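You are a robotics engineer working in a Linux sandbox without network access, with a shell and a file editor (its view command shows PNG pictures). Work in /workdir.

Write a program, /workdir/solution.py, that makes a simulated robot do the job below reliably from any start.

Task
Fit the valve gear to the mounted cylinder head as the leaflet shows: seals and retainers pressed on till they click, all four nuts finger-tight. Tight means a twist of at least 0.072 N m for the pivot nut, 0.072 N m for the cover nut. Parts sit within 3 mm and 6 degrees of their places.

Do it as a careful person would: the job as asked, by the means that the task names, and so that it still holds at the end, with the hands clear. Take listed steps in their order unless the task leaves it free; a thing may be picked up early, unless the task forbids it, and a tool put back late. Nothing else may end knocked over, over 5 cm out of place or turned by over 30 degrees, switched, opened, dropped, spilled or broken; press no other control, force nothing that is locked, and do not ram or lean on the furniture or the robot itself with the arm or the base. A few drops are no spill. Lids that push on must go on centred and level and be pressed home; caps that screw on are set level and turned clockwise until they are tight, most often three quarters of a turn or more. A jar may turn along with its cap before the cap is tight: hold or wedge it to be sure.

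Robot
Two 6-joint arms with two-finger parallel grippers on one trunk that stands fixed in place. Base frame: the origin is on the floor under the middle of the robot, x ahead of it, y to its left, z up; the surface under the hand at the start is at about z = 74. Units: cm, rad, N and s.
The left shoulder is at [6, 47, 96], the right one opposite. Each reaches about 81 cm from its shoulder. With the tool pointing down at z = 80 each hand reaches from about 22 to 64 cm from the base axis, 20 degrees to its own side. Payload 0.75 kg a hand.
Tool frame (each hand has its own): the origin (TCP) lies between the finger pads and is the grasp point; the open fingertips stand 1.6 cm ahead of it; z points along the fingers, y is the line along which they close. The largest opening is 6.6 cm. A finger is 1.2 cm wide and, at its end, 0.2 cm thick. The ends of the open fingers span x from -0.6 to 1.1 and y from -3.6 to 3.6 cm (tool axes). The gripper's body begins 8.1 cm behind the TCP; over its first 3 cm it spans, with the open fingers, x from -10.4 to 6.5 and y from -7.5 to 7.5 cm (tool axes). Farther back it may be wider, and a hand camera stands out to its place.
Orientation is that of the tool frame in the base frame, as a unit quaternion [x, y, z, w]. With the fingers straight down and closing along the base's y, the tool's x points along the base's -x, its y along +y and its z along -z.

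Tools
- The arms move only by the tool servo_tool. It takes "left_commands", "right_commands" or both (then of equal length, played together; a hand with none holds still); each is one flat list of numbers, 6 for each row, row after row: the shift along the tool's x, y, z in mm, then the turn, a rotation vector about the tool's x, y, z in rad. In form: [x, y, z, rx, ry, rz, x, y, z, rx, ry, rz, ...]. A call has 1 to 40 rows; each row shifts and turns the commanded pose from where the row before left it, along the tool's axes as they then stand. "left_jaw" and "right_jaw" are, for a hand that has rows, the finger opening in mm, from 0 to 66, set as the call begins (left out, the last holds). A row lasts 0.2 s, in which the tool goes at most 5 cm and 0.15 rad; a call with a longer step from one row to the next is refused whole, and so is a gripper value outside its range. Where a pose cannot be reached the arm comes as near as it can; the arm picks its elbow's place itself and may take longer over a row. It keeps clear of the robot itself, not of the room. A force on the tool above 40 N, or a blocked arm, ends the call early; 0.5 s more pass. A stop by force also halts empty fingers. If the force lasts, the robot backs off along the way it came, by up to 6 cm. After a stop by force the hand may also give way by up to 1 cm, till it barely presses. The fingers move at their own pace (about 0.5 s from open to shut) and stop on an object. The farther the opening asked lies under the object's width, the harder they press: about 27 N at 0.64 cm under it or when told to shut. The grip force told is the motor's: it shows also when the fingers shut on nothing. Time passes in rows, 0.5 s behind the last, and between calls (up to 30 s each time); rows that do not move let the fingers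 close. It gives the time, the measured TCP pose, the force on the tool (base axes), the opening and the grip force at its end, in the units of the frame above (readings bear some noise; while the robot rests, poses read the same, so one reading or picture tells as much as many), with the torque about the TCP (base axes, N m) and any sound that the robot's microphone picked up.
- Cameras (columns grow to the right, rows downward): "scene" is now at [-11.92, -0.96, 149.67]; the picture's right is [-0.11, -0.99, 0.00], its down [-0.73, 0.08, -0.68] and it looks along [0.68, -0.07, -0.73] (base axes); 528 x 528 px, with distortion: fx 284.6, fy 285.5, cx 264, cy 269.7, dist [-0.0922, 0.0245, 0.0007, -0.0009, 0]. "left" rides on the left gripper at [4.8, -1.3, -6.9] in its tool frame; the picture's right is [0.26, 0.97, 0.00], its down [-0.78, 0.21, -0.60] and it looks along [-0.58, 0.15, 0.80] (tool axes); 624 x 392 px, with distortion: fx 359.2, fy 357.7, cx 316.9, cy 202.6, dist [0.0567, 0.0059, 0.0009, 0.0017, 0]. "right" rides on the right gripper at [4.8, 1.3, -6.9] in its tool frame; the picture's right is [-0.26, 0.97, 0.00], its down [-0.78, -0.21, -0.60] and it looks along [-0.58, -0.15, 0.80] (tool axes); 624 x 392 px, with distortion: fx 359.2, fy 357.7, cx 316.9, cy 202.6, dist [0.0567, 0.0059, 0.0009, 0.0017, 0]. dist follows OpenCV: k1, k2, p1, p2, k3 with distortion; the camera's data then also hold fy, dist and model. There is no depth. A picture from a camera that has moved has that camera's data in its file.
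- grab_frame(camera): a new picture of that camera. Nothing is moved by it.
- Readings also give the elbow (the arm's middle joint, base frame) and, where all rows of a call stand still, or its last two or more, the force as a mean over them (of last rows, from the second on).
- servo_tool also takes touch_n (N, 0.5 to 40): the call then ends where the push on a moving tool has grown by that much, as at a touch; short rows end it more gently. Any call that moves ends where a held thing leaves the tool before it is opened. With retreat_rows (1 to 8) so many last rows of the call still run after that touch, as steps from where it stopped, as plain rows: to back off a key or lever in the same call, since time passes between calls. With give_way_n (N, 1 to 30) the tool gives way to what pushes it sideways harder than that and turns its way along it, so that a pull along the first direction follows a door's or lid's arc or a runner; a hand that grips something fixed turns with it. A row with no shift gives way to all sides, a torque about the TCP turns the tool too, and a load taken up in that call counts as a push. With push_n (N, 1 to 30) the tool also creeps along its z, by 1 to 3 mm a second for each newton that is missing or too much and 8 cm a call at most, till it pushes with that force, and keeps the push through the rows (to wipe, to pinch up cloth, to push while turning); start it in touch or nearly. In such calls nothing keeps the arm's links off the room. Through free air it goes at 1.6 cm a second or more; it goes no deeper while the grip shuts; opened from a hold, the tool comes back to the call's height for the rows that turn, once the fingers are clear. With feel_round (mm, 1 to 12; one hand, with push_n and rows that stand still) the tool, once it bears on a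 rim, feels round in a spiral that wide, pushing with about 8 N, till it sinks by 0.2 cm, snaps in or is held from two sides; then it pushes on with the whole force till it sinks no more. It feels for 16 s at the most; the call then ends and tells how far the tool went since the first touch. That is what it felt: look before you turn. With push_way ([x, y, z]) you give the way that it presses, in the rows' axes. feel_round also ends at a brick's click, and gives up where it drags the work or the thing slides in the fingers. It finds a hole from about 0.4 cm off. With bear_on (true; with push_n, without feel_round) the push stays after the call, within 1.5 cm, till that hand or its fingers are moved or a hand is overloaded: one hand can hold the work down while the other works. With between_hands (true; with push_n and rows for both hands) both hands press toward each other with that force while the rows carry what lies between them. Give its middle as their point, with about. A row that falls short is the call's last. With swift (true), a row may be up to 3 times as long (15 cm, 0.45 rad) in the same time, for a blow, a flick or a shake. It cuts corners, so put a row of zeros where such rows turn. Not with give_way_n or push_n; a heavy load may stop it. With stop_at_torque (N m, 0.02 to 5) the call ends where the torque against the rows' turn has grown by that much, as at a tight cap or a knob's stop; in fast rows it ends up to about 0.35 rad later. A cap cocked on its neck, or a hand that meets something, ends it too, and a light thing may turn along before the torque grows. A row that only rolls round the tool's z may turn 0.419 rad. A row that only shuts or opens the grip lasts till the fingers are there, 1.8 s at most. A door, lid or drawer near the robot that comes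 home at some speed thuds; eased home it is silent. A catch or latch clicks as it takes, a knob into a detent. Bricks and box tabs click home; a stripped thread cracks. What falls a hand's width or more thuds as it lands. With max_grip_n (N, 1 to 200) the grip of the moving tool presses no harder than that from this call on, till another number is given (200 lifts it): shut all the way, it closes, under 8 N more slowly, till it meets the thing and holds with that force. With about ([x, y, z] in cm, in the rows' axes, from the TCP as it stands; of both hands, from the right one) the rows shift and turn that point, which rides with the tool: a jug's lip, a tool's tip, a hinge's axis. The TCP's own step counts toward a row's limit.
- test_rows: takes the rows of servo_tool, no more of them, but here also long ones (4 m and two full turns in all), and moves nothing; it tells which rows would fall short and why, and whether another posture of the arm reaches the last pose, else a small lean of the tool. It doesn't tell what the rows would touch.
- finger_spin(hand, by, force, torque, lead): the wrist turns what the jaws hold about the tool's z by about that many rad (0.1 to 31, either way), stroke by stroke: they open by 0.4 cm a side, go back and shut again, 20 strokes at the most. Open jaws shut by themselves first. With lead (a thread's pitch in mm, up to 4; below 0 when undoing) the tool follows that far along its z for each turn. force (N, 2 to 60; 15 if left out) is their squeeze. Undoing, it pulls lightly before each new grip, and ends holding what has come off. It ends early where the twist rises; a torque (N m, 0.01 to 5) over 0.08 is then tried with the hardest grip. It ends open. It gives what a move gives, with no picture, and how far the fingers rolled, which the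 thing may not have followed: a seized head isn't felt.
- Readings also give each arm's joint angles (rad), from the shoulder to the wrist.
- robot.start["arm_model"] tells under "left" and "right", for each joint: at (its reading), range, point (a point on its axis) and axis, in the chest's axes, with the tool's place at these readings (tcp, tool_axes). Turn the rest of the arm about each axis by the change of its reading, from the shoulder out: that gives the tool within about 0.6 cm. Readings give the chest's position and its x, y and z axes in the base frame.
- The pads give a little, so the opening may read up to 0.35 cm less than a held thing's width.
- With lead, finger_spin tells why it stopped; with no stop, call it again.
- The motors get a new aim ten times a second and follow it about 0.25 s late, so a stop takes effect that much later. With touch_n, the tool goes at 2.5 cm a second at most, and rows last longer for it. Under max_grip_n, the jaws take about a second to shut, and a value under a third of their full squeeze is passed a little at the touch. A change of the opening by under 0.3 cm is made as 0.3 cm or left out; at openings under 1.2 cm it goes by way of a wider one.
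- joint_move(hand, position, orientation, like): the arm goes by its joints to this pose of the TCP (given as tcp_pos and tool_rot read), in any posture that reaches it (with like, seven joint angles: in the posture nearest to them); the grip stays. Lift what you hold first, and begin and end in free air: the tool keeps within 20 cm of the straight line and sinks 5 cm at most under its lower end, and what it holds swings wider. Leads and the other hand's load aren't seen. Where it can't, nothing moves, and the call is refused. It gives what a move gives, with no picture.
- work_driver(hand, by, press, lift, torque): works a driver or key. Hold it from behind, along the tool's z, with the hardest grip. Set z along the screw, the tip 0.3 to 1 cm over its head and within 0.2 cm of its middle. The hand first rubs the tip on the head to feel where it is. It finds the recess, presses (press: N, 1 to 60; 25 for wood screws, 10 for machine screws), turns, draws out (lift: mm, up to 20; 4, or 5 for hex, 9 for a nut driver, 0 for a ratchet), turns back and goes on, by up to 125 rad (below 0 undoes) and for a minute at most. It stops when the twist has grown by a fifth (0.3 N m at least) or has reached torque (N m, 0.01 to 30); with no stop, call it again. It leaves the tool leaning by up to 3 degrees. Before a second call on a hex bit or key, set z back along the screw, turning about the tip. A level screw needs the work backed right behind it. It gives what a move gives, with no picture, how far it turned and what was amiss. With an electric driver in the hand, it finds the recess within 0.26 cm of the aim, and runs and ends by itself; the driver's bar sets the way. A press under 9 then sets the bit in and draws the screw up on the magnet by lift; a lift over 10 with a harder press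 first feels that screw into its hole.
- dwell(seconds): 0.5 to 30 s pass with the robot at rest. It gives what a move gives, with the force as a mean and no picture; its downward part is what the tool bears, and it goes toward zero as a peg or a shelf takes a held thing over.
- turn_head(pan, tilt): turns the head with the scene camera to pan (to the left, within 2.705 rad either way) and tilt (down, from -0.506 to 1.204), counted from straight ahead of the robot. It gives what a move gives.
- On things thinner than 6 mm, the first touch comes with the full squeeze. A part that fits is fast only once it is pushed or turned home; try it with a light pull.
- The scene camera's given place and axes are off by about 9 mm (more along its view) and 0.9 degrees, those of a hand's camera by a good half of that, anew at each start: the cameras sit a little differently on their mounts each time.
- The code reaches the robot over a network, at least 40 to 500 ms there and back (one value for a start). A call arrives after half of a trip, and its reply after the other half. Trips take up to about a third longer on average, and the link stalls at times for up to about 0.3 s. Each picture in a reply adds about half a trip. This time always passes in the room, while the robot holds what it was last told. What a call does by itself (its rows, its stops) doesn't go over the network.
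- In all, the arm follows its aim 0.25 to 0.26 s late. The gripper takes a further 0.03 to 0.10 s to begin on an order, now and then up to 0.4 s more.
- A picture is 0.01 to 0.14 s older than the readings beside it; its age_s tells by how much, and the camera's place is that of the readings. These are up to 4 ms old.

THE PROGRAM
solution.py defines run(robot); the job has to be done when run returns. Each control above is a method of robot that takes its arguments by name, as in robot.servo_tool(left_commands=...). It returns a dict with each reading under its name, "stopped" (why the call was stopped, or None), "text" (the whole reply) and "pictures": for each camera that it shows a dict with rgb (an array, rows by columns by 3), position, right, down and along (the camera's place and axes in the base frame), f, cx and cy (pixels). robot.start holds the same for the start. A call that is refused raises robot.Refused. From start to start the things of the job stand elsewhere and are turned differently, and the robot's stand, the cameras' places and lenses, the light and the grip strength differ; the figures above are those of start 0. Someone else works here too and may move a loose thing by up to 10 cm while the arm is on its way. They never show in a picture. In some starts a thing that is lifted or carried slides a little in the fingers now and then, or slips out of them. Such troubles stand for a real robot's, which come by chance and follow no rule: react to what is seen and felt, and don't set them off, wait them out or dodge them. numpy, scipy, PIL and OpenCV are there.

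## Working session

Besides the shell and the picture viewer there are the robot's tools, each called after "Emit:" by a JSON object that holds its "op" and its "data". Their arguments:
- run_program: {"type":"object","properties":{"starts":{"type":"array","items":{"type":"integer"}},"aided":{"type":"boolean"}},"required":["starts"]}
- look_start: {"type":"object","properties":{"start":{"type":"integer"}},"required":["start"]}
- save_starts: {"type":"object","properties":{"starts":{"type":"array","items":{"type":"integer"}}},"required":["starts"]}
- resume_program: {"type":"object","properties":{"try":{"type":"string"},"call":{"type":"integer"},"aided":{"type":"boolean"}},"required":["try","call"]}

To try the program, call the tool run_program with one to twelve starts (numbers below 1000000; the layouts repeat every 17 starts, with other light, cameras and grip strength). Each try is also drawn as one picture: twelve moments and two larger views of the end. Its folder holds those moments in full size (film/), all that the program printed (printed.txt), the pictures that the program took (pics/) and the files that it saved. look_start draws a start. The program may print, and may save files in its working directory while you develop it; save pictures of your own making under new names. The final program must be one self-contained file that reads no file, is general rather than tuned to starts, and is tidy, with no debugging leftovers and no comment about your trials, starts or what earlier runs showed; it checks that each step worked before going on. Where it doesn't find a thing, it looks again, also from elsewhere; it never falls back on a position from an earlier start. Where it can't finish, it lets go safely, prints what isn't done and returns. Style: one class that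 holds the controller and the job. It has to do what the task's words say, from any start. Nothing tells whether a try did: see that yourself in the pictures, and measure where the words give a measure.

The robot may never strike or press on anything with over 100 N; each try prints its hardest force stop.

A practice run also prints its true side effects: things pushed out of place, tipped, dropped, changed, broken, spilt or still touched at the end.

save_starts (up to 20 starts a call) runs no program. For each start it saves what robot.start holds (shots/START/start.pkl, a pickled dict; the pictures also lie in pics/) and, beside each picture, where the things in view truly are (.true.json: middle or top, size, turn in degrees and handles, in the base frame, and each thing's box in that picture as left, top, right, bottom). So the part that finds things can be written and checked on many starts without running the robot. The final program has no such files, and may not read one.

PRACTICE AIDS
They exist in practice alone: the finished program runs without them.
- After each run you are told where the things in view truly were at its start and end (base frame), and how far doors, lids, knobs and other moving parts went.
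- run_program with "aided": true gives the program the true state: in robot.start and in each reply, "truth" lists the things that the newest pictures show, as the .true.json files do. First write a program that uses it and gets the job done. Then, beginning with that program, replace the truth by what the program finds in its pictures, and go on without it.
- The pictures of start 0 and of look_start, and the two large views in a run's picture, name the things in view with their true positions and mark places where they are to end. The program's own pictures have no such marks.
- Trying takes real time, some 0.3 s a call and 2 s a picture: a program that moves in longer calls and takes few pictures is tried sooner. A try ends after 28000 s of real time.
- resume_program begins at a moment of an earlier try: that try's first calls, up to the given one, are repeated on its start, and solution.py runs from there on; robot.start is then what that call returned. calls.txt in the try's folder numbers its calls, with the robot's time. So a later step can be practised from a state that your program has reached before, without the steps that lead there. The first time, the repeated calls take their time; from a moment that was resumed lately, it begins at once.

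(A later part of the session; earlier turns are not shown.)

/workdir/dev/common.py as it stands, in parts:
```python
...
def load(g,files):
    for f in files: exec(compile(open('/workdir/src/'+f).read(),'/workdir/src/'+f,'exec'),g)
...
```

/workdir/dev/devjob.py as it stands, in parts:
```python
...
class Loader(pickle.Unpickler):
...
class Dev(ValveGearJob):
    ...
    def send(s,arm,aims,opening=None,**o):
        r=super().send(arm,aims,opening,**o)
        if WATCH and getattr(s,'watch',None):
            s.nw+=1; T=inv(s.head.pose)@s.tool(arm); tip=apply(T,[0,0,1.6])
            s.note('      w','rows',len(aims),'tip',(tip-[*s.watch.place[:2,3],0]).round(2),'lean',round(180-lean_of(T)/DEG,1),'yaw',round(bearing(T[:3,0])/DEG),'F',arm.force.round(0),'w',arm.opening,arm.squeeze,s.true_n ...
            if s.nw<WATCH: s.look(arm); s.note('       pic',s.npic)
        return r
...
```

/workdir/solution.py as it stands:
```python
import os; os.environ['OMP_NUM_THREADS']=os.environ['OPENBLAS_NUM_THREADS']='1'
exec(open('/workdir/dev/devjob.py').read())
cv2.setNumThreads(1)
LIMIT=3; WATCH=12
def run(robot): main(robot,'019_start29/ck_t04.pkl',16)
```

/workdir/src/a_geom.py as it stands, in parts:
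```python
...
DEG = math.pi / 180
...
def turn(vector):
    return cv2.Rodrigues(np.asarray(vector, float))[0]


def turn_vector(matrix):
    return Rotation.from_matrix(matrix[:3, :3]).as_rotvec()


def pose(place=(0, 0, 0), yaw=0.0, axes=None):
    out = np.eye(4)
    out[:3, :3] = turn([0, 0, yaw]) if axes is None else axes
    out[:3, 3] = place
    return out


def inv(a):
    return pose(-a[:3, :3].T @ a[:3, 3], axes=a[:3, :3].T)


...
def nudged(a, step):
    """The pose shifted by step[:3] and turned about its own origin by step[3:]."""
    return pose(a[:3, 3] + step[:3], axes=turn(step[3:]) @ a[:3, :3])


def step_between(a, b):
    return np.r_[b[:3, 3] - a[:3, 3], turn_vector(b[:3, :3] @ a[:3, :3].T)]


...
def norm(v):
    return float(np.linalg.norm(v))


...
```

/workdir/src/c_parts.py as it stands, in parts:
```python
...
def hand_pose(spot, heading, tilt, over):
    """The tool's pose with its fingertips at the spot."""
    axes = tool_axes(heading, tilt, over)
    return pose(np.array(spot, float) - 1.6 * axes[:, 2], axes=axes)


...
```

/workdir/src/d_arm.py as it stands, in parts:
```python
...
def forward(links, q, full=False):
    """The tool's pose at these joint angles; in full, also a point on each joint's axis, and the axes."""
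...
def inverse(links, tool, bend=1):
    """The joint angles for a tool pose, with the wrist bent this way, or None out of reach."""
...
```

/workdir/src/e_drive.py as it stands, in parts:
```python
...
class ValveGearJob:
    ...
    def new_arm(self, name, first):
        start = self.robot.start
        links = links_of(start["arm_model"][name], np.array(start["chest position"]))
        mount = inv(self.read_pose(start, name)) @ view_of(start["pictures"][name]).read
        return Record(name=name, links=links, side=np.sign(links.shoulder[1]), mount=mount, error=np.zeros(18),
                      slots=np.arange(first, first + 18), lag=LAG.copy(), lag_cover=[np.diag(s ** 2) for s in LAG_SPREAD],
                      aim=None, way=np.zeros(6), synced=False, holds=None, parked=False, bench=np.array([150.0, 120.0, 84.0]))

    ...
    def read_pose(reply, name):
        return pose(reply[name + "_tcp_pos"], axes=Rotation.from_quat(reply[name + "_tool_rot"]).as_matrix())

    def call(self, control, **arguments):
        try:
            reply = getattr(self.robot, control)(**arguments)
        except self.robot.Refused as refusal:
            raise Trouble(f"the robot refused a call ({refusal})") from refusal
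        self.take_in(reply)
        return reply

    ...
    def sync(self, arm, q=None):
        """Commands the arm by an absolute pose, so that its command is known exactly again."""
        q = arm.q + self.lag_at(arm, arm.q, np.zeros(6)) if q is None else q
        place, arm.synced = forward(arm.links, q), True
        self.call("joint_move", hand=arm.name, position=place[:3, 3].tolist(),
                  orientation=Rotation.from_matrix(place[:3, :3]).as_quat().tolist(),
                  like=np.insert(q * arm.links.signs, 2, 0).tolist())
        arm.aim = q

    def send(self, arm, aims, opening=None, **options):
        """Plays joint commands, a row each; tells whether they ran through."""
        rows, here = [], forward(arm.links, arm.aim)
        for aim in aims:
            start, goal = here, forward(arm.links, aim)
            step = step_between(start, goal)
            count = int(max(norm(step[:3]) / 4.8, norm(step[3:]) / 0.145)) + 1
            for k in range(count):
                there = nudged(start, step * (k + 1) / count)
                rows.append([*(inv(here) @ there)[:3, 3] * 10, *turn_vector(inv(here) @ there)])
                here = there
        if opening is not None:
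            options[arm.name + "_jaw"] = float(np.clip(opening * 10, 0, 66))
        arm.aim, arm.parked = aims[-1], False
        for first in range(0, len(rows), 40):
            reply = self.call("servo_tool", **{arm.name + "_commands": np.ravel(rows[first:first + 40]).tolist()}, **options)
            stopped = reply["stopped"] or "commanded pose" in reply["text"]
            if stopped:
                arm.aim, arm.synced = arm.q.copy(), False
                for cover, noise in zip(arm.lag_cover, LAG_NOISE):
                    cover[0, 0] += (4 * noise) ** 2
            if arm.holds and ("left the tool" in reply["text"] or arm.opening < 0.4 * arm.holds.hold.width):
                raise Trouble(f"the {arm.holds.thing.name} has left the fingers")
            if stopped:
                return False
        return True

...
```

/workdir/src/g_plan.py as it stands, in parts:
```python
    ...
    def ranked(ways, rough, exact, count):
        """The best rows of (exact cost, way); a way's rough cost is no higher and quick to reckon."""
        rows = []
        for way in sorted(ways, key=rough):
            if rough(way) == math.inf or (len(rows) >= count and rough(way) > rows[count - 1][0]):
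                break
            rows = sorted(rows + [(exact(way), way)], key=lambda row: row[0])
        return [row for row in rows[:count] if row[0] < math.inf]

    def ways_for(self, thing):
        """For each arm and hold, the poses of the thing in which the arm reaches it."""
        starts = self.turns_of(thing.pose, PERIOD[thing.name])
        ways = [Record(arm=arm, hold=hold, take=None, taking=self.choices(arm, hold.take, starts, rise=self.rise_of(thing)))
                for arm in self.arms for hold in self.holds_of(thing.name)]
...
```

```bash
cd /workdir && cat > dev/lagshow.py <<'E'
exec(open('/workdir/dev/devjob.py').read())
for f in sys.argv[1:]:
    d=Loader(open(f,'rb')).load()
    for a in d['arms']:
        print(f[-24:],a.name,'bias',np.degrees(a.lag[:,0]),'play',np.degrees(a.lag[:,1]),'sag',np.degrees(a.lag[:,2]),'drag',np.degrees(a.lag[1:3,3]))
E
OMP_NUM_THREADS=1 python3 dev/lagshow.py runs/019_start29/ck_{00,08,15,t04,t08}.pkl runs/019_start23/ck_{00,15}.pkl runs/019_start30/ck_{00,15}.pkl
```

```text
ns/019_start29/ck_00.pkl left bias [-0.11 -0.84  0.28 -0.09  0.05 -0.13] play [0.19 0.48 0.51 0.15 0.19 0.23] sag [ 0.   -0.08 -0.11 -0.27 -0.44  0.  ] drag [0.08 0.  ]
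ns/019_start29/ck_00.pkl right bias [ 0.09  0.01 -0.35 -0.04  0.1   0.19] play [0.14 0.44 0.38 0.13 0.23 0.22] sag [ 0.   -0.12 -0.06 -0.31 -0.21  0.  ] drag [ 0.07 -0.01]
ns/019_start29/ck_08.pkl left bias [ 0.04 -0.92  0.18 -0.1   0.61 -0.24] play [0.16 0.37 0.47 0.14 0.21 0.2 ] sag [ 0.   -0.1  -0.17 -0.27  0.09  0.  ] drag [0.1 0. ]
ns/019_start29/ck_08.pkl right bias [ 0.05 -0.53  0.2   0.03 -0.09  0.26] play [0.16 0.14 0.3  0.09 0.16 0.24] sag [ 0.   -0.11 -0.18 -0.37  0.2   0.  ] drag [0.12 0.04]
ns/019_start29/ck_15.pkl left bias [-0.17  0.22 -2.24  0.48  1.92 -0.61] play [0.15 0.23 0.41 0.15 0.25 0.2 ] sag [ 0.   -0.07 -0.35  0.05  0.08  0.  ] drag [0.12 0.04]
ns/019_start29/ck_15.pkl right bias [-0.31  0.14 -0.23 -0.11  0.05 -0.28] play [0.16 0.2  0.26 0.11 0.17 0.25] sag [ 0.   -0.12 -0.16 -0.36  0.19  0.  ] drag [0.11 0.05]
s/019_start29/ck_t04.pkl left bias [ 0.08 -0.03 -1.35  0.61  1.83 -0.26] play [0.15 0.19 0.42 0.15 0.26 0.21] sag [ 0.   -0.06 -0.42  0.03  0.1   0.  ] drag [0.13 0.04]
s/019_start29/ck_t04.pkl right bias [-0.31  0.14 -0.23 -0.11  0.05 -0.28] play [0.16 0.2  0.26 0.11 0.17 0.25] sag [ 0.   -0.12 -0.16 -0.36  0.19  0.  ] drag [0.11 0.05]
s/019_start29/ck_t08.pkl left bias [-0.22 -1.11  2.61  0.02 -0.86 -0.28] play [0.15 0.18 0.42 0.15 0.26 0.21] sag [ 0.   -0.07 -0.42 -0.02  0.1   0.  ] drag [0.13 0.04]
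s/019_start29/ck_t08.pkl right bias [-0.31  0.14 -0.23 -0.11  0.05 -0.28] play [0.16 0.2  0.26 0.11 0.17 0.25] sag [ 0.   -0.12 -0.16 -0.36  0.19  0.  ] drag [0.11 0.05]
ns/019_start23/ck_00.pkl left bias [-0.46 -0.18  0.02 -0.    0.07 -0.46] play [0.19 0.41 0.39 0.18 0.18 0.13] sag [ 0.   -0.14 -0.08 -0.4  -0.46  0.  ] drag [ 0.08 -0.  ]
ns/019_start23/ck_00.pkl right bias [ 0.08 -0.5   0.54  0.2  -0.3  -0.  ] play [0.12 0.49 0.46 0.12 0.24 0.1 ] sag [ 0.   -0.15 -0.05 -0.53 -0.06  0.  ] drag [0.07 0.  ]
ns/019_start23/ck_15.pkl left bias [-0.1  -0.02 -0.05  0.01  0.31 -0.22] play [0.17 0.4  0.36 0.1  0.21 0.12] sag [ 0.   -0.16 -0.13 -0.45 -0.45  0.  ] drag [0.09 0.  ]
ns/019_start23/ck_15.pkl right bias [-0.13 -0.52  0.24 -0.05 -0.04 -0.2 ] play [0.13 0.5  0.43 0.14 0.27 0.11] sag [ 0.   -0.15 -0.05 -0.56 -0.08  0.  ] drag [ 0.07 -0.  ]
ns/019_start30/ck_00.pkl left bias [-0.17 -0.66  0.6   0.4  -0.08 -0.65] play [0.14 0.52 0.54 0.16 0.19 0.22] sag [ 0.   -0.12 -0.06 -0.69 -0.14  0.  ] drag [0.08 0.01]
ns/019_start30/ck_00.pkl right bias [0.21 0.1  0.15 0.06 0.1  0.2 ] play [0.17 0.61 0.4  0.12 0.19 0.15] sag [ 0.   -0.13 -0.09 -0.53 -0.57  0.  ] drag [ 0.04 -0.  ]
ns/019_start30/ck_15.pkl left bias [ 0.17  0.74 -3.54 -0.23  1.68 -0.48] play [0.17 0.61 0.42 0.13 0.23 0.19] sag [ 0.   -0.12  0.02 -0.67 -0.53  0.  ] drag [0.08 0.03]
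ns/019_start30/ck_15.pkl right bias [-0.63 -0.37  0.72  0.32 -0.13 -0.63] play [0.14 0.34 0.49 0.14 0.24 0.1 ] sag [ 0.   -0.14 -0.18 -0.36 -0.18  0.  ] drag [ 0.08 -0.02]
```

```bash
cd /workdir && cat > dev/lagshow.py <<'E'
exec(open('/workdir/dev/devjob.py').read())
for run in sys.argv[1:]:
  fs=[(Loader(open(f,'rb')).load(),f) for f in glob.glob('/workdir/runs/'+run+'/ck_*.pkl')]
  L=open('/workdir/runs/'+run+'/log.txt').read().split('\n')
  ev=[(int(l.split()[1][1:]),l[:150]) for l in L if '!!' in l and 'click' not in l and 'snap' not in l or 'STROKES' in l]
  for d,f in fs:
    ev.append((d['ncall'],f[-10:]+' '+' | '.join('%s %s bias %s sag %s aim-q %s'%(a.name[0],int(a.synced),np.degrees(a.lag[:,0]).round(1),np.degrees(a.lag[1:3,2]),np.degrees(a.aim-a.q).round(1)) for a in d['arms'][:1])))
  for e in sorted(ev): print(*e)
E
OMP_NUM_THREADS=1 python3 dev/lagshow.py 019_start30 | head -42; grep -n joint_move runs/019_start30/calls.txt | cut -d: -f2 | cut -d' ' -f1 | tr '\n' ' '
```

```text
68 /ck_00.pkl l 1 bias [-0.2 -0.7  0.6  0.4 -0.1 -0.6] sag [-0.12 -0.06] aim-q [-0.3 -0.5  1.   1.1 -0.3 -1.2]
97 /ck_01.pkl l 1 bias [-0.1 -0.2 -0.4  0.1 -0.1 -0.3] sag [-0.13 -0.02] aim-q [-0.  -3.  -0.6  0.1 -0.1 -0.1]
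136 /ck_02.pkl l 1 bias [-0.2 -0.2 -0.2  0.  -0.2 -0.5] sag [-0.13 -0.02] aim-q [-0.2 -0.7  0.  -0.1 -0.2 -0.8]
169 /ck_03.pkl l 1 bias [-0.  -0.7 -0.1  0.1 -0.2 -0.2] sag [-0.12  0.01] aim-q [ 0.2 -0.5 -0.6 -0.3 -0.4 -0.3]
211 /ck_04.pkl l 1 bias [-0.1 -0.6 -0.2 -0.1 -0.2 -0.4] sag [-0.12  0.01] aim-q [-0.  -0.8 -0.2 -0.2 -0.2 -0.5]
243 /ck_05.pkl l 1 bias [-0.  -0.2 -0.7  0.1  0.3 -0.2] sag [-0.11 -0.  ] aim-q [ 0.3  0.1 -2.  -0.3  0.9 -0.3]
278 /ck_06.pkl l 1 bias [ 0.  -0.1 -1.3 -0.1  0.6 -0.1] sag [-0.12 -0.02] aim-q [-0.1 -2.4 -2.2 -0.1  0.7  0. ]
316 /ck_07.pkl l 1 bias [-0.   0.2 -2.3 -0.   1.1 -0.3] sag [-0.11 -0.01] aim-q [ 0.1  0.6 -2.1 -0.4  1.1 -0.7]
357 /ck_08.pkl l 1 bias [-0.1  0.  -1.5 -0.1  0.7 -0.3] sag [-0.1  -0.09] aim-q [-0.   0.3 -1.4 -0.5  0.4 -0.6]
399 /ck_09.pkl l 1 bias [-0.1 -0.1 -1.1  0.1  0.4 -0.3] sag [-0.1  -0.11] aim-q [-0.2 -2.3 -1.   0.3  0.   0.1]
450 /ck_10.pkl l 1 bias [ 0.  -0.7 -1.  -0.1 -0.1 -0.1] sag [-0.07 -0.08] aim-q [ 0.2 -0.3 -0.7 -0.5 -0.1 -0.2]
464 ck_t01.pkl l 1 bias [-0.4 -0.8 -0.  -0.  -0.1 -0.6] sag [-0.07 -0.08] aim-q [-0.6 -1.4  0.3  0.2 -0.1 -1.1]
520 /ck_11.pkl l 1 bias [-0.1 -1.  -0.1 -0.1  0.  -0.4] sag [-0.06 -0.09] aim-q [ 0.1 -0.3 -0.8 -0.5  0.1 -0.7]
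524 ck_t02.pkl l 1 bias [-0.3 -0.6  0.1  0.  -0.3 -0.7] sag [-0.07 -0.09] aim-q [-0.4  0.2  0.2 -0.2 -0.4 -0.5]
558 944 #558 STROKES left [  5.    34.14 -85.86] 0
641 ck_t03.pkl l 1 bias [-0.  -0.4 -1.1 -0.   0.6 -0.1] sag [-0.07 -0.11] aim-q [ 0.2 -1.3  1.4 -0.  -1.2 -0.1]
645 1139 #645 STROKES left [  5.    34.14 -85.86] 0
659 ck_t04.pkl l 1 bias [ 0.1 -1.8  1.1 -0.4 -1.  -0.2] sag [-0.07 -0.11] aim-q [ 0.3 -1.6  2.  -0.4 -1.4  0.2]
663 1177 #663 STROKES left [  5.    34.14 -85.86] 0
714 /ck_12.pkl l 1 bias [ 0.2 -1.8  2.1 -0.2 -1.4  0.2] sag [-0.07 -0.11] aim-q [ 0.3 -3.6  1.7 -0.5 -1.5  0.5]
744 1331 #744 STROKES left [ 15. -14. -74.] 0
957 /ck_13.pkl l 1 bias [ 0.1 -0.8  0.4 -0.1 -0.4 -0.3] sag [-0.1   0.02] aim-q [ 0.3 -2.3 -2.  -0.3  1.1 -0. ]
988 /ck_14.pkl l 1 bias [ 0.1  0.2 -0.6 -0.2  0.4 -0.4] sag [-0.12  0.02] aim-q [ 0.1  0.2 -1.9 -0.2  0.8 -0.2]
1018 /ck_15.pkl l 1 bias [ 0.2  0.7 -3.5 -0.2  1.7 -0.5] sag [-0.12  0.02] aim-q [ 0.3  1.1 -4.2 -0.6  1.9 -1.1]
1046 1855 #1046 STROKES left [  0.    81.63 -38.37] 0
1069 1900 #1069   !! servo_tool ['stopped in row 9 (left hand): the held thing left the tool; the commanded pose is now the measured one']
1071 ck_t05.pkl l 0 bias [ 0.1  0.2 -2.8  0.   1.5  0.1] sag [-0.12  0.02] aim-q [-0.1  0.4  0.4  0.1 -0.5  0.5]
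1076 1915 #1076 STROKES left [  0.    81.63 -38.37] 0
1117 2013 #1117   !! servo_tool ['stopped in row 11 (left hand): the held thing left the tool; the commanded pose is now the measured one']
1119 ck_t06.pkl l 0 bias [-0.1 -0.5 -0.6 -0.   0.   0.1] sag [-0.12  0.02] aim-q [-0.1  0.5 -0.4 -0.2  0.2  0.2]
1124 2029 #1124 STROKES left [  0.    81.63 -38.37] 0
1154 2099 #1154   !! servo_tool ['stopped in row 7 (left hand): the held thing left the tool; the commanded pose is now the measured one']
1156 ck_t07.pkl l 0 bias [-0.1 -0.4 -0.6 -0.   0.1 -0.1] sag [-0.12  0.01] aim-q [-0.2  0.6  0.4 -0.3 -0.6  0.4]
1161 2114 #1161 STROKES left [  0.    81.63 -38.37] 0
1184 2164 #1184   !! servo_tool ['stopped in row 3 (left hand): the held thing left the tool; the commanded pose is now the measured one']
1186 ck_t08.pkl l 0 bias [-0.  -0.5 -0.1 -0.  -0.3 -0.1] sag [-0.12  0.01] aim-q [-0.1  0.8 -0.2 -0.1 -0.2  0.1]
1191 2177 #1191 STROKES left [  0.    81.63 -38.37] 0
1208 /ck_16.pkl l 1 bias [-0.1 -0.5 -0.1  0.1 -0.3 -0.2] sag [-0.12  0.01] aim-q [-0.  -2.6  0.4 -0.1 -0.7 -0.1]
1237 2260 #1237 STROKES left [  40.     13.48 -106.52] 0
1319 ck_t09.pkl l 1 bias [-0.  -0.2 -0.8  0.   0.3  0. ] sag [-0.13  0.01] aim-q [ 0.3 -1.6  2.2 -0.7 -1.6  1.2]
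1323 2478 #1323 STROKES left [  40.     13.48 -106.52] 0
1371 2588 #1371   !! servo_tool ['stopped in row 13 (left hand): the held thing left the tool; the commanded pose is now the measured one']
1 2 1074 1122 1159 1189 1375 1416 
```

```bash
cd /workdir && cat > dev/exp_drift.py <<'E'
exec(open('/workdir/dev/devjob.py').read())
def run(robot):
    J=Dev(robot); arm=J.arms[0]; J.sync(arm,arm.q)
    tips=np.array([45,10,92.])
    def P(h,t=35,o=0,d=(0,0,0)): return inverse(arm.links,hand_pose(tips+d,h*DEG,t*DEG,o))
    def rows_for(aims,mode):
        rows,here=[],forward(arm.links,arm.aim)
        for aim in aims:
            there=forward(arm.links,aim); d=inv(here)@there; r=np.r_[d[:3,3]*10,turn_vector(d)]
            if mode=='round': r=np.r_[r[:3].round(0),r[3:].round(2)]; there=here@pose(r[:3]/10,axes=turn(r[3:]))
            rows.append(r); here=there
        return rows
    def rep(tag): print(tag,np.degrees(arm.q).round(2),J.read_pose(J.reply,'left')[:3,3].round(2),J.reply['clock'])
    for name,path in (('cone',[P(h) for h in np.linspace(10,-100,17)]),('line',[P(-40,35,0,(x,-x,x/2)) for x in np.linspace(-8,8,17)]),('roll',[P(h,0) for h in np.linspace(10,-100,17)])):
        J.sync(arm,path[0]); rep(name+' synced')
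        for k in range(7):
            J.send(arm,path[1:]+path[-2::-1]); rep(name)
        J.sync(arm,path[0]); J.send(arm,path[1:]+path[-2::-1]); rep(name+' after sync')
    print(J.reply['text'])
E
cp dev/exp_drift.py solution.py
```

```text
(no output)
```

Emit:
{"op": "run_program", "data": {"starts": [30]}}

```text
start 30: the program ran to its end; ended at 177 s after 31 calls; force stops 0; side effects: none; picture: runs/021_start30/film.png
truly, at the start (base frame, cm): valve spring middle [36.3, 4.8, 75.5], turned -177.0 degrees; push rod middle [40.5, 31.0, 79.8], turned -90.0 degrees; rocker arm middle [62.6, -16.7, 74.5], turned 6.0 degrees; valve spring middle [49.5, -1.7, 75.5], turned -79.0 degrees; push rod middle [40.5, 27.0, 79.8], turned -90.0 degrees; rocker arm middle [37.4, -27.8, 74.5], turned 175.0 degrees; guide plate middle [33.8, -6.0, 74.8], turned -93.0 degrees; cork gasket middle [53.5, -12.4, 74.9], turned -92.0 degrees; rocker cover middle [55.2, 21.6, 77.5], turned -173.0 degrees; stem seal middle [54.3, -2.6, 74.4], turned -68.0 degrees; spring retainer middle [40.1, -1.5, 74.4], turned -5.0 degrees; spring retainer middle [35.7, 10.8, 74.4], turned 2.0 degrees; pivot nut middle [34.1, 18.0, 74.6], turned -108.0 degrees; pivot nut middle [34.6, 29.3, 74.6], turned 127.0 degrees; cover nut middle [41.4, -5.7, 74.5], turned 28.0 degrees; cover nut middle [45.5, -18.0, 74.5], turned 176.0 degrees
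truly, at the end (base frame, cm): valve spring middle [36.3, 4.8, 75.5], turned -177.0 degrees; push rod middle [40.5, 31.0, 79.8], turned -90.0 degrees; rocker arm middle [62.6, -16.7, 74.5], turned 6.0 degrees; valve spring middle [49.5, -1.7, 75.5], turned -79.0 degrees; push rod middle [40.5, 27.0, 79.8], turned -90.0 degrees; rocker arm middle [37.4, -27.8, 74.5], turned 175.0 degrees; guide plate middle [33.8, -6.0, 74.8], turned -93.0 degrees; cork gasket middle [53.5, -12.4, 74.9], turned -92.0 degrees; rocker cover middle [55.2, 21.6, 77.5], turned -173.0 degrees; stem seal middle [54.3, -2.6, 74.4], turned -68.0 degrees; spring retainer middle [40.1, -1.5, 74.4], turned -5.0 degrees; spring retainer middle [35.7, 10.8, 74.4], turned 2.0 degrees; pivot nut middle [34.1, 18.0, 74.6], turned -108.0 degrees; pivot nut middle [34.6, 29.3, 74.6], turned 127.0 degrees; cover nut middle [41.4, -5.7, 74.5], turned 28.0 degrees; cover nut middle [45.5, -18.0, 74.5], turned 176.0 degrees
-55.37  27.46  81.83  36.37  60.7  -80.23] [44.07 10.08 93.49] 37.6
cone [-55.35  27.8   80.86  36.21  61.38 -79.93] [44.22  9.93 93.69] 44.7
cone [-55.3   27.3   81.18  35.92  61.4  -79.59] [44.11 10.05 93.91] 51.7
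cone after sync [-55.38  27.93  82.5   36.72  59.86 -81.02] [44.05 10.09 92.76] 59.5
line synced [-44.7    5.31 128.07  11.68  14.31 -15.14] [36.04 18.7  87.9 ] 61.1
line [-44.3    5.15 128.2   10.    14.19 -13.15] [36.09 18.84 87.95] 68.1
line [-44.38   5.45 127.97   9.91  14.19 -13.13] [36.14 18.71 87.85] 75.0
line [-44.48   5.54 127.99  10.19  14.08 -13.41] [36.1  18.66 87.8 ] 82.0
line [-44.43   5.15 128.21  10.08  14.2  -13.3 ] [36.02 18.78 87.94] 89.1
line [-44.51   5.12 128.21  10.3   14.21 -13.54] [36.   18.75 87.97] 96.0
line [-44.53   5.45 127.78  10.08  14.36 -13.3 ] [36.13 18.59 87.93] 103.0
line [-44.54   5.37 127.83  10.18  14.37 -13.43] [36.11 18.61 87.96] 110.0
line after sync [-44.57   5.13 128.06  10.72  14.35 -14.21] [36.06 18.7  88.01] 117.7
roll synced [-43.67  39.98  54.39   0.02  86.32 -53.01] [44.72 10.07 92.9 ] 119.9
roll [-43.6   40.68  53.69  -0.13  87.1  -53.02] [44.7  10.1  92.61] 126.9
roll [-43.53  40.75  53.38   0.12  86.98 -53.1 ] [44.92 10.1  92.71] 133.9
roll [-43.52  40.81  53.03  -0.03  87.34 -53.03] [44.89 10.07 92.83] 140.9
roll [-43.48  40.87  53.11  -0.17  87.35 -53.23] [44.86 10.09 92.74] 147.9
roll [-43.51  40.92  53.59  -0.1   86.99 -53.51] [44.81 10.13 92.43] 154.9
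roll [-43.49  40.9   53.92   0.02  86.69 -53.21] [44.84 10.19 92.29] 161.9
roll [-43.49  41.    52.98  -0.13  87.38 -53.3 ] [44.89 10.07 92.68] 168.9
roll after sync [-43.52  40.99  53.93  -0.03  86.72 -53.24] [44.78 10.17 92.2 ] 176.7
clock: 176.7
left_tcp_pos: [44.78, 10.17, 92.2]
left_tool_rot: [-0.085, 0.996, 0.01, -0.01]
left_contact_force: [-4.8, 5.8, -2.7]
left_wrist_torque: [-0.05, -0.16, 0.04]
left_grip_width: 6.61
left_finger_force: 0.0
left_joint angles: [0.759, 0.716, 0.0, 0.941, 0.0, 1.513, 0.929]
left_elbow: [23.5, 30.41, 114.7]
right_tcp_pos: [32.53, -14.02, 102.5]
right_tool_rot: [-0.001, 1.0, -0.005, -0.004]
right_contact_force: [0.0, -0.4, 0.1]
right_wrist_torque: [-0.02, 0.0, -0.02]
right_grip_width: 6.61
right_finger_force: 0.0
right_joint angles: [0.894, 0.229, 0.0, 1.388, 0.002, 1.538, 0.89]
right_elbow: [13.9, -37.2, 123.89]
left joints allow a turn about the tool's z of: [3.84, -2.094]
chest position: [0.01, 0.01, 95.99]
chest axes: [[1.0, 0.0, 0.0], [0.0, 1.0, 0.0], [0.0, 0.0, 1.0]]
head pan, tilt: [-0.089, 1.038]
```

```bash
cd /workdir && head -12 runs/021_start30/printed.txt; cat dev/an_fric4.py | head -40
```

```text
cone synced [-55.35  27.86  81.94  36.39  60.37 -81.2 ] [44.09 10.03 93.08] 2.8
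cone [-55.4   27.59  82.96  36.8   59.85 -81.2 ] [43.95 10.24 92.82] 9.7
cone [-55.41  27.92  82.16  36.51  60.18 -80.69] [44.04 10.02 92.92] 16.7
cone [-55.53  27.49  82.69  36.72  60.11 -80.91] [43.88 10.13 93.05] 23.6
cone [-55.3   27.68  81.89  36.3   60.51 -80.28] [44.1  10.08 93.25] 30.6
cone [-55.37  27.46  81.83  36.37  60.7  -80.23] [44.07 10.08 93.49] 37.6
cone [-55.35  27.8   80.86  36.21  61.38 -79.93] [44.22  9.93 93.69] 44.7
cone [-55.3   27.3   81.18  35.92  61.4  -79.59] [44.11 10.05 93.91] 51.7
cone after sync [-55.38  27.93  82.5   36.72  59.86 -81.02] [44.05 10.09 92.76] 59.5
line synced [-44.7    5.31 128.07  11.68  14.31 -15.14] [36.04 18.7  87.9 ] 61.1
line [-44.3    5.15 128.2   10.    14.19 -13.15] [36.09 18.84 87.95] 68.1
line [-44.38   5.45 127.97   9.91  14.19 -13.13] [36.14 18.71 87.85] 75.0
import sys; sys.path.insert(0,'/workdir/dev')
from common import *
load(globals(),['a_geom.py','d_arm.py'])
from scipy.optimize import least_squares
rows=[]
for run in sys.argv[1:]:
  log,L=pickle.load(open(f'/workdir/runs/{run}/log.pkl','rb'))
  for h in L:
    C=np.array([l[1][h][0] for l in log]); Q=np.array([l[1][h][1] for l in log]); d=np.degrees(np.diff(Q,axis=0,prepend=Q[:1])); W=np.array([weight_on(L[h],q) for q in Q])
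    T=np.array([jacobian_of(L[h],q).T@np.r_[np.array(l[1][h][2])/100,l[1][h][3]] for q,l in zip(Q,log)]); lag=np.degrees(C-Q)
    im=np.full((260,6*300,3),255,np.uint8); sc=[100,25,50,200,200,400]
    for j in range(6):
        for y in(-100,-50,0,50,100): cv2.line(im,(j*300,int(130-y)),(j*300+290,int(130-y)),(200,200,200))
        cv2.putText(im,'%.2f'%(100/sc[j]),(j*300+100,28),0,.5,(0,0,0),1)
        for i in range(len(lag)):
            col=(0,0,255) if d[i,j]>.08 else (255,0,0) if d[i,j]<-.08 else (0,160,0)
            cv2.circle(im,(int(j*300+5+i*2.3),int(130-T[i,j]*sc[j])),2,col,-1)
    cv2.putText(im,run+h,(4,14),0,.5,(0,0,0),1); rows.append(im)
cv2.imwrite('dev/a.png',np.vstack(rows))
```

```bash
cd /workdir && python3 - <<'E'
s=open('src/e_drive.py').read()
old=s[s.index("        rows, here = [], forward(arm.links, arm.aim)"):s.index("        if opening is not None:\n            options[arm.name")]
new='''        rows = []
        for aim in aims:
            start, goal = arm.command, forward(arm.links, aim)
            step = step_between(start, goal)
            count = int(max(norm(step[:3]) / 4.8, norm(step[3:]) / 0.145)) + 1
            for k in range(count):
                rest = inv(arm.command) @ nudged(start, step * (k + 1) / count)
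                shift, swing = np.round(rest[:3, 3], 2), np.round(turn_vector(rest), 3)
                rows.append([*shift * 10, *swing])
                arm.command = arm.command @ pose(shift, axes=turn(swing))
'''
s=s.replace(old,new)
s=s.replace("        arm.aim = q\n\n    def send","        arm.aim, arm.command = q, place\n\n    def send")
s=s.replace("arm.aim, arm.synced = arm.q.copy(), False","arm.aim, arm.command, arm.synced = arm.q.copy(), forward(arm.links, arm.q), False")
s=s.replace("aim=None, way","aim=None, command=None, way")
open('src/e_drive.py','w').write(s)
E
cat > dev/exp_drift.py <<'E'
exec(open('/workdir/dev/devjob.py').read())
def run(robot):
    J=Dev(robot); arm=J.arms[0]; J.sync(arm,arm.q)
    tips=np.array([45,10,92.])
    def P(h,t=35,o=0,d=(0,0,0)): return inverse(arm.links,hand_pose(tips+d,h*DEG,t*DEG,o))
    def rep(tag): print(tag,np.degrees(arm.q).round(2),J.read_pose(J.reply,'left')[:3,3].round(2),J.reply['clock'],file=open('log.txt','a'))
    for name,path in (('cone',[P(h) for h in np.linspace(10,-100,17)]),('helix',[P(h,20-h/10,0,(h/10,h/7,-h/20)) for h in np.linspace(10,-100,19)])):
        J.sync(arm,path[0]); rep(name+' synced')
        for k in range(9):
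            J.send(arm,path[1:]+path[-2::-1]); rep(name)
        J.sync(arm,path[0]); J.send(arm,path[1:]+path[-2::-1]); rep(name+' after sync')
    J.sync(arm,P(10,0)); rep('roll')
    for k in range(6): J.send(arm,[P(10,0)]*15); rep('rest')
    for k in range(4): J.sync(arm,P(10,0)); rep('sync')
    for k in range(6):
        J.send(arm,[P(h,0) for h in np.linspace(10,-110,7)[1:]]); rep('roll f'); J.send(arm,[P(h,0) for h in np.linspace(-110,10,7)[1:]]); rep('roll b')
    for k in range(6):
        J.sync(arm,P(-110,0)); rep('jm f'); J.sync(arm,P(10,0)); rep('jm b')
    for k in range(6):
        J.call('servo_tool',left_commands=[0,0,0,0,0,.4]*5); rep('fast f'); J.call('servo_tool',left_commands=[0,0,0,0,0,-.4]*5); rep('fast b')
E
cp dev/exp_drift.py solution.py
```

```text
(no output)
```

Emit:
{"op": "run_program", "data": {"starts": [30]}}

```text
start 30: the program ran to its end; ended at 275 s after 72 calls; force stops 0; side effects: none; picture: runs/022_start30/film.png
truly, at the start (base frame, cm): valve spring middle [36.3, 4.8, 75.5], turned -177.0 degrees; push rod middle [40.5, 31.0, 79.8], turned -90.0 degrees; rocker arm middle [62.6, -16.7, 74.5], turned 6.0 degrees; valve spring middle [49.5, -1.7, 75.5], turned -79.0 degrees; push rod middle [40.5, 27.0, 79.8], turned -90.0 degrees; rocker arm middle [37.4, -27.8, 74.5], turned 175.0 degrees; guide plate middle [33.8, -6.0, 74.8], turned -93.0 degrees; cork gasket middle [53.5, -12.4, 74.9], turned -92.0 degrees; rocker cover middle [55.2, 21.6, 77.5], turned -173.0 degrees; stem seal middle [54.3, -2.6, 74.4], turned -68.0 degrees; spring retainer middle [40.1, -1.5, 74.4], turned -5.0 degrees; spring retainer middle [35.7, 10.8, 74.4], turned 2.0 degrees; pivot nut middle [34.1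, 18.0, 74.6], turned -108.0 degrees; pivot nut middle [34.6, 29.3, 74.6], turned 127.0 degrees; cover nut middle [41.4, -5.7, 74.5], turned 28.0 degrees; cover nut middle [45.5, -18.0, 74.5], turned 176.0 degrees
truly, at the end (base frame, cm): valve spring middle [36.3, 4.8, 75.5], turned -177.0 degrees; push rod middle [40.5, 31.0, 79.8], turned -90.0 degrees; rocker arm middle [62.6, -16.7, 74.5], turned 6.0 degrees; valve spring middle [49.5, -1.7, 75.5], turned -79.0 degrees; push rod middle [40.5, 27.0, 79.8], turned -90.0 degrees; rocker arm middle [37.4, -27.8, 74.5], turned 175.0 degrees; guide plate middle [33.8, -6.0, 74.8], turned -93.0 degrees; cork gasket middle [53.5, -12.4, 74.9], turned -92.0 degrees; rocker cover middle [55.2, 21.6, 77.5], turned -173.0 degrees; stem seal middle [54.3, -2.6, 74.4], turned -68.0 degrees; spring retainer middle [40.1, -1.5, 74.4], turned -5.0 degrees; spring retainer middle [35.7, 10.8, 74.4], turned 2.0 degrees; pivot nut middle [34.1, 18.0, 74.6], turned -108.0 degrees; pivot nut middle [34.6, 29.3, 74.6], turned 127.0 degrees; cover nut middle [41.4, -5.7, 74.5], turned 28.0 degrees; cover nut middle [45.5, -18.0, 74.5], turned 176.0 degrees
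```

```bash
cd /workdir && cat runs/022_start30/log.txt
```

```text
cone synced [-55.31  27.78  81.98  36.2   60.22 -81.2 ] [44.07 10.   93.1 ] 2.8
cone [-55.41  27.53  83.48  37.01  59.4  -81.42] [43.89 10.3  92.62] 9.8
cone [-55.56  27.82  83.08  37.02  59.57 -81.59] [43.88 10.12 92.59] 16.7
cone [-55.56  27.66  83.44  37.01  59.43 -81.49] [43.8  10.2  92.52] 23.7
cone [-55.4   27.81  83.22  37.12  59.44 -81.61] [43.98 10.25 92.54] 30.6
cone [-55.47  27.7   83.19  36.91  59.58 -81.49] [43.89 10.21 92.62] 37.6
cone [-55.4   27.97  82.85  36.81  59.58 -81.19] [43.99 10.13 92.55] 44.5
cone [-55.45  27.57  83.39  37.01  59.57 -81.48] [43.87 10.3  92.64] 51.5
cone [-55.41  28.01  82.78  36.9   59.71 -81.31] [44.   10.15 92.57] 58.5
cone [-55.34  27.65  83.2   36.78  59.56 -81.41] [43.94 10.28 92.63] 65.4
cone after sync [-55.33  27.77  83.11  36.77  59.51 -81.2 ] [43.96 10.24 92.58] 73.2
helix synced [-48.28  30.55  74.14  17.81  66.7  -63.73] [45.21 11.48 92.29] 74.3
helix [-48.35  30.4   74.07  17.29  66.91 -63.44] [45.02 11.36 92.41] 82.0
helix [-48.12  30.56  73.95  17.21  66.76 -63.03] [45.21 11.42 92.34] 89.8
helix [-48.44  30.41  74.18  17.42  66.79 -63.31] [44.99 11.33 92.36] 97.6
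helix [-48.18  30.52  74.01  17.31  66.89 -63.32] [45.16 11.46 92.34] 105.3
helix [-48.32  30.68  73.68  17.08  67.21 -63.02] [45.04 11.31 92.35] 113.1
helix [-48.32  30.19  74.56  17.31  66.64 -63.31] [44.95 11.47 92.35] 120.9
helix [-48.31  30.58  73.77  17.19  67.18 -63.21] [45.06 11.35 92.4 ] 128.7
helix [-48.22  30.36  74.2   17.29  66.72 -63.1 ] [45.1  11.44 92.39] 136.4
helix [-48.27  30.59  74.1   17.19  66.81 -63.43] [45.05 11.39 92.22] 144.2
helix after sync [-48.42  30.61  74.01  17.19  66.79 -63.5 ] [44.99 11.25 92.25] 152.7
roll [-43.6   39.86  54.63   0.19  86.2  -53.69] [44.77 10.19 92.89] 153.8
rest [-43.57  40.03  54.23   0.03  86.41 -53.59] [44.81 10.12 92.93] 157.4
rest [-43.53  40.1   54.11   0.    86.43 -53.58] [44.85 10.11 92.94] 161.0
rest [-43.51  40.2   53.95   0.01  86.5  -53.58] [44.89 10.1  92.92] 164.5
rest [-43.49  40.24  53.94  -0.    86.48 -53.6 ] [44.91 10.1  92.89] 168.1
rest [-43.48  40.28  53.93   0.    86.53 -53.59] [44.9  10.13 92.86] 171.7
rest [-43.48  40.3   53.94   0.    86.52 -53.59] [44.9  10.13 92.83] 175.2
sync [-43.48  40.31  53.94   0.    86.52 -53.59] [44.9  10.13 92.82] 176.0
sync [-43.47  40.34  53.9    0.    86.53 -53.59] [44.91 10.13 92.82] 176.7
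sync [-43.47  40.36  53.89   0.    86.56 -53.59] [44.91 10.13 92.81] 177.5
sync [-43.48  40.37  53.87   0.    86.54 -53.59] [44.92 10.11 92.81] 178.2
roll f [-43.53  40.81  53.82   0.08  86.58  66.17] [44.88 10.12 92.42] 182.4
roll b [-43.5   40.88  53.25  -0.16  87.3  -53.12] [44.83 10.1  92.66] 186.7
roll f [-43.52  40.88  53.55   0.08  86.79  66.16] [44.91 10.1  92.5 ] 190.8
roll b [-43.49  40.93  53.38  -0.12  87.05 -53.02] [44.87 10.09 92.54] 195.0
roll f [-43.44  40.93  53.39  -0.2   87.07  66.57] [44.87 10.11 92.53] 199.1
roll b [-43.43  40.97  53.59  -0.01  86.85 -53.22] [44.91 10.18 92.39] 203.3
roll f [-43.47  41.    53.41  -0.01  87.    66.11] [44.9  10.14 92.45] 207.4
roll b [-43.49  40.97  53.63  -0.11  86.76 -53.11] [44.86 10.11 92.37] 211.6
roll f [-43.49  40.97  53.55  -0.11  87.04  66.56] [44.81 10.15 92.41] 215.8
roll b [-43.5   41.04  54.1   -0.01  86.52 -53.12] [44.81 10.19 92.06] 220.1
roll f [-43.5   41.04  53.24   0.11  87.21  66.26] [44.91 10.15 92.51] 224.3
roll b [-43.48  41.03  53.28  -0.11  87.31 -53.23] [44.83 10.14 92.49] 228.5
jm f [-43.52  41.08  53.32   0.26  87.    66.27] [44.95 10.15 92.43] 230.8
jm b [-43.52  41.05  53.42  -0.18  87.02 -53.  ] [44.82 10.07 92.41] 233.1
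jm f [-43.53  41.06  53.5    0.25  86.97  66.28] [44.91 10.18 92.35] 235.3
jm b [-43.53  41.06  53.77  -0.01  86.55 -53.4 ] [44.88 10.08 92.21] 237.6
jm f [-43.54  41.07  53.49   0.08  87.18  66.28] [44.81 10.17 92.35] 239.9
jm b [-43.51  41.09  53.7   -0.17  86.81 -53.12] [44.8  10.1  92.22] 242.2
jm f [-43.52  41.11  53.4    0.17  87.08  66.17] [44.89 10.16 92.35] 244.5
jm b [-43.52  41.07  53.5   -0.17  86.9  -53.03] [44.83 10.06 92.34] 246.8
jm f [-43.5   41.08  53.54   0.17  86.93  66.29] [44.9  10.18 92.31] 249.1
jm b [-43.53  41.09  53.3   -0.13  87.21 -53.12] [44.81 10.09 92.43] 251.3
jm f [-43.53  41.09  53.7    0.11  86.59  66.41] [44.91 10.11 92.22] 253.6
jm b [-43.5   41.08  53.57  -0.11  86.8  -53.21] [44.86 10.09 92.29] 255.9
fast f [-43.51  41.08  53.58   0.11  86.81  60.39] [44.9  10.14 92.29] 257.5
fast b [-43.5   41.08  53.59  -0.01  86.83 -52.5 ] [44.87 10.12 92.29] 259.0
fast f [-43.48  41.12  53.7   -0.02  86.92  60.49] [44.83 10.19 92.19] 260.6
fast b [-43.49  41.11  53.56   0.01  86.9  -52.84] [44.88 10.14 92.27] 262.1
fast f [-43.51  41.09  53.54   0.08  87.    60.48] [44.86 10.17 92.31] 263.7
fast b [-43.49  41.1   53.51  -0.11  86.9  -53.12] [44.86 10.1  92.3 ] 265.4
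fast f [-43.51  41.09  54.01   0.08  86.72  60.25] [44.79 10.23 92.06] 267.0
fast b [-43.51  41.07  53.97  -0.12  86.79 -52.61] [44.74 10.18 92.1 ] 268.6
fast f [-43.51  41.11  53.53   0.08  87.19  60.2 ] [44.81 10.21 92.29] 270.1
fast b [-43.52  41.09  53.54  -0.    87.12 -52.5 ] [44.8  10.17 92.31] 271.7
fast f [-43.52  41.09  53.42   0.08  87.39  60.87] [44.78 10.22 92.37] 273.4
fast b [-43.51  41.1   53.41  -0.01  87.2  -52.82] [44.83 10.16 92.36] 275.0
```

```bash
cd /workdir/runs && for s in 23 22 19 20; do echo "=== $s"; grep -B6 -A7 -m2 "missed the \(retainer\|seal\|rocker\|cover nut\)" 019_start$s/log.txt | grep -v CHECK | cut -c1-170; done
```

```text
=== 23
602 #324 PLAN retainer [40.69 23.4 ] left t20 B c0.7 at[0. 0.] h20>150 
612 #326   v80 retainer score 0.80 len 77 sur 1.6 mm [ 0.6 -2.1 -0.7] deg [-3.4 -3.4 -0.1]
612 #326   v80 head score 0.76 len 152 sur 1.3 mm [-0.3  0.4  0.1] deg [-0.   0.4  0.1]
614 #328   v81 retainer score 0.80 len 103 sur 1.4 mm [-0.2  0.2  1.2] deg [-1.3  2.3  0.1]
614 #328   v81 head score 0.74 len 125 sur 1.7 mm [-0.  -0.4  0. ] deg [-0.  -0.5 -0.1]
619 #332 gripped retainer 0.0 21.3
620 #333 TROUBLE the fingers missed the retainer
624 #335 PLAN retainer [40.73 23.21] left t30 B c1.0 at[0. 0.] h30>60 
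628 #337   v82 retainer score 0.77 len 76 sur 1.4 mm [-0.3 11.6 -0.9] deg [ 0.7 -3.3  0. ]
628 #337   v82 head score 0.73 len 166 sur 1.3 mm [-0.4  0.4  0.4] deg [-0.1  0.3  0.1]
630 #339   v83 retainer score 0.75 len 102 sur 1.0 mm [0.1 0.  1.1] deg [-1.1 -1.5  0.1]
630 #339   v83 head score 0.73 len 86 sur 1.0 mm [ 0.1 -0.2  0.1] deg [-0.1 -0.3  0.1]
637 #345 gripped retainer 2.24 28.1
--
1744 #963 DONE cover TRUE [0.1 0.  9.6] yaw 0 tilt 0
1744 #963 PLAN cover nut [59.14 38.06] left t0 B c0.6 at[0. 0.] h-75>-80 
1751 #965   v156 cover nut score 0.82 len 99 sur 0.6 mm [ 0.2 -0.8 -2.5] deg [1.1 0.7 1.7]
1754 #967   v157 cover nut score 0.78 len 131 sur 1.3 mm [-0.2  0.4 -2.2] deg [1.  1.  1.5]
1759 #972 gripped cover nut 0.0 21.3
1760 #973 TROUBLE the fingers missed the cover nut
1764 #975 PLAN cover nut [59.21 37.89] left t0 A c0.6 at[0. 0.] h107>100 
1767 #977   v158 cover nut score 0.83 len 100 sur 0.4 mm [-2.3 -0.3 -1.7] deg [ 0.5  0.9 -0.1]
1770 #979   v159 cover nut score 0.80 len 130 sur 0.8 mm [-0.   0.1 -1.3] deg [0.1 0.7 0.7]
1774 #983 gripped cover nut 1.21 27.9
1779 #986   v160 cover nut score 0.78 len 97 sur 1.3 mm [-0.1  0.  -0.7] deg [ 1.3  0.5 -0. ]
1779 #986   v160 head score 0.85 len 4 sur 0.5 mm [ 0.  -0.1  0. ] deg [ 0.1  0.2 -0. ]
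=== 22
248 #90 PLAN seal [ 55.93 -18.61] right t5 B c0.6 at[0. 0.] h-70>-40 
260 #93   v28 seal score 0.76 len 43 sur 1.0 mm [-0.4  2.4 -3.1] deg [ 4.  -1.2  0.9]
260 #93   v28 head score 0.78 len 118 sur 0.8 mm [-0.3 -0.4 -0.5] deg [-0.3 -0.2  0.1]
263 #95   v29 seal score 0.87 len 53 sur 1.8 mm [ 0.7  0.5 -0.9] deg [ 4.5  0.1 -0.7]
272 #103 gripped seal 0.0 25.5
273 #104 TROUBLE the fingers missed the seal
277 #106 PLAN seal [ 55.93 -18.42] right t20 B c0.7 at[0. 0.] h51>30 
285 #108   v30 seal score 0.90 len 40 sur 1.0 mm [-0.8 -0.5  0.6] deg [3.3 3.3 0.1]
285 #108   v30 head score 0.81 len 128 sur 0.8 mm [ 0.2 -0.7  0.5] deg [ 0.  -0.1 -0.1]
287 #110   v31 seal score 0.89 len 48 sur 1.0 mm [ 0.2 -0.3 -0.6] deg [0.3 2.6 0.7]
293 #115 gripped seal 1.17 33.1
307 #119   v32 seal score 0.81 len 40 sur 1.2 mm [ 0.  -0.  -0.1] deg [-0.4  1.2 -0. ]
=== 19
435 #192   v52 retainer score 0.85 len 75 sur 0.9 mm [0.1 0.4 1.2] deg [ 2.2  0.4 -0.5]
435 #192   v52 head score 0.90 len 52 sur 1.3 mm [ 0.1 -0.4  0. ] deg [-0.5 -0.   0.1]
435 #192   v52 stand score 0.71 len 143 sur 3.3 mm [ 1.5 -3.2  4.9] deg [-0.8 -1.5  0.5]
435 #192   v52 pivot nut score 0.90 len 20 sur 0.2 mm [-0.1  0.3  0.4] deg [ 0.1 -0.5  1.3]
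437 #194   v53 retainer score 0.74 len 101 sur 1.0 mm [-0.2 -0.1  0.1] deg [ 2.2 -0.3 -0.2]
445 #202 gripped retainer 0.0 25.2
446 #203 TROUBLE the fingers missed the retainer
450 #205 PLAN retainer [49.6  16.25] left t30 B c1.0 at[0. 0.] h29>-30 
457 #207   v54 retainer score 0.76 len 68 sur 2.3 mm [-19.4  21.9  -1.1] deg [ 3.  -1.1 -0. ]
457 #207   v54 head score 0.77 len 133 sur 1.3 mm [-0.7  0.4  0.2] deg [ 0.4  0.2 -0.2]
457 #207   v54 stand score 0.65 len 66 sur 1.6 mm [-0.  -0.8 -0.4] deg [-1.3 -0.1 -0.3]
457 #207 TROUBLE the retainer lies otherwise than it seemed from afar
=== 20
816 #426 PLAN rocker [42.9  -9.39] left t35 B c2.8 at[-1.6  0. ] h-11>-1 
818 #428   v93 rocker score 0.67 len 158 sur 1.7 mm [-0.2 -0.6 -1.8] deg [-0.9  0.4  0.2]
818 #428   v93 head score 0.00 len 0 sur 0.0 mm [0. 0. 0.] deg [0. 0. 0.]
818 #428   v93 rocker score 0.75 len 23 sur 1.3 mm [0.7 1.2 0.8] deg [-0.8  0.1 -0.1]
820 #430   v94 rocker score 0.68 len 226 sur 1.8 mm [ 0.3 -0.3 -1.7] deg [0.2 0.  0.3]
828 #437 gripped rocker 0.0 24.0
830 #438 TROUBLE the fingers missed the rocker
834 #440 PLAN rocker [42.9  -9.41] left t35 B c4.3 at[-1.6  0. ] h-11>-1 
835 #442   v95 rocker score 0.68 len 133 sur 1.8 mm [14.1  0.6 -2.3] deg [-0.3  0.9 -3.6]
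835 #442   v95 head score 0.00 len 0 sur 0.0 mm [0. 0. 0.] deg [0. 0. 0.]
835 #442   v95 gasket score 0.00 len 0 sur 0.0 mm [0. 0. 0.] deg [0. 0. 0.]
837 #444   v96 rocker score 0.68 len 224 sur 1.3 mm [ 0.6 -0.2 -1.1] deg [ 0.1 -0.1 -0.3]
846 #452 gripped rocker 0.0 24.1
848 #453 TROUBLE the fingers missed the rocker
851 #455 PLAN rocker [44.28 -9.33] left t45 B c4.0 at[0. 0.] h-15>-1 
854 #457   v97 rocker score 0.71 len 149 sur 2.3 mm [26.3 -7.4 -1.8] deg [-0.7 -0.1 -6.2]
854 #457   v97 head score 0.84 len 21 sur 1.0 mm [-0.7  0.1 -0.3] deg [-0.1 -0.1  0.1]
854 #457   v97 sticks score 0.00 len 0 sur 0.0 mm [0. 0. 0.] deg [0. 0. 0.]
854 #457   v97 gasket score 0.00 len 0 sur 0.0 mm [0. 0. 0.] deg [0. 0. 0.]
854 #457 TROUBLE the rocker lies otherwise than it seemed from afar
```

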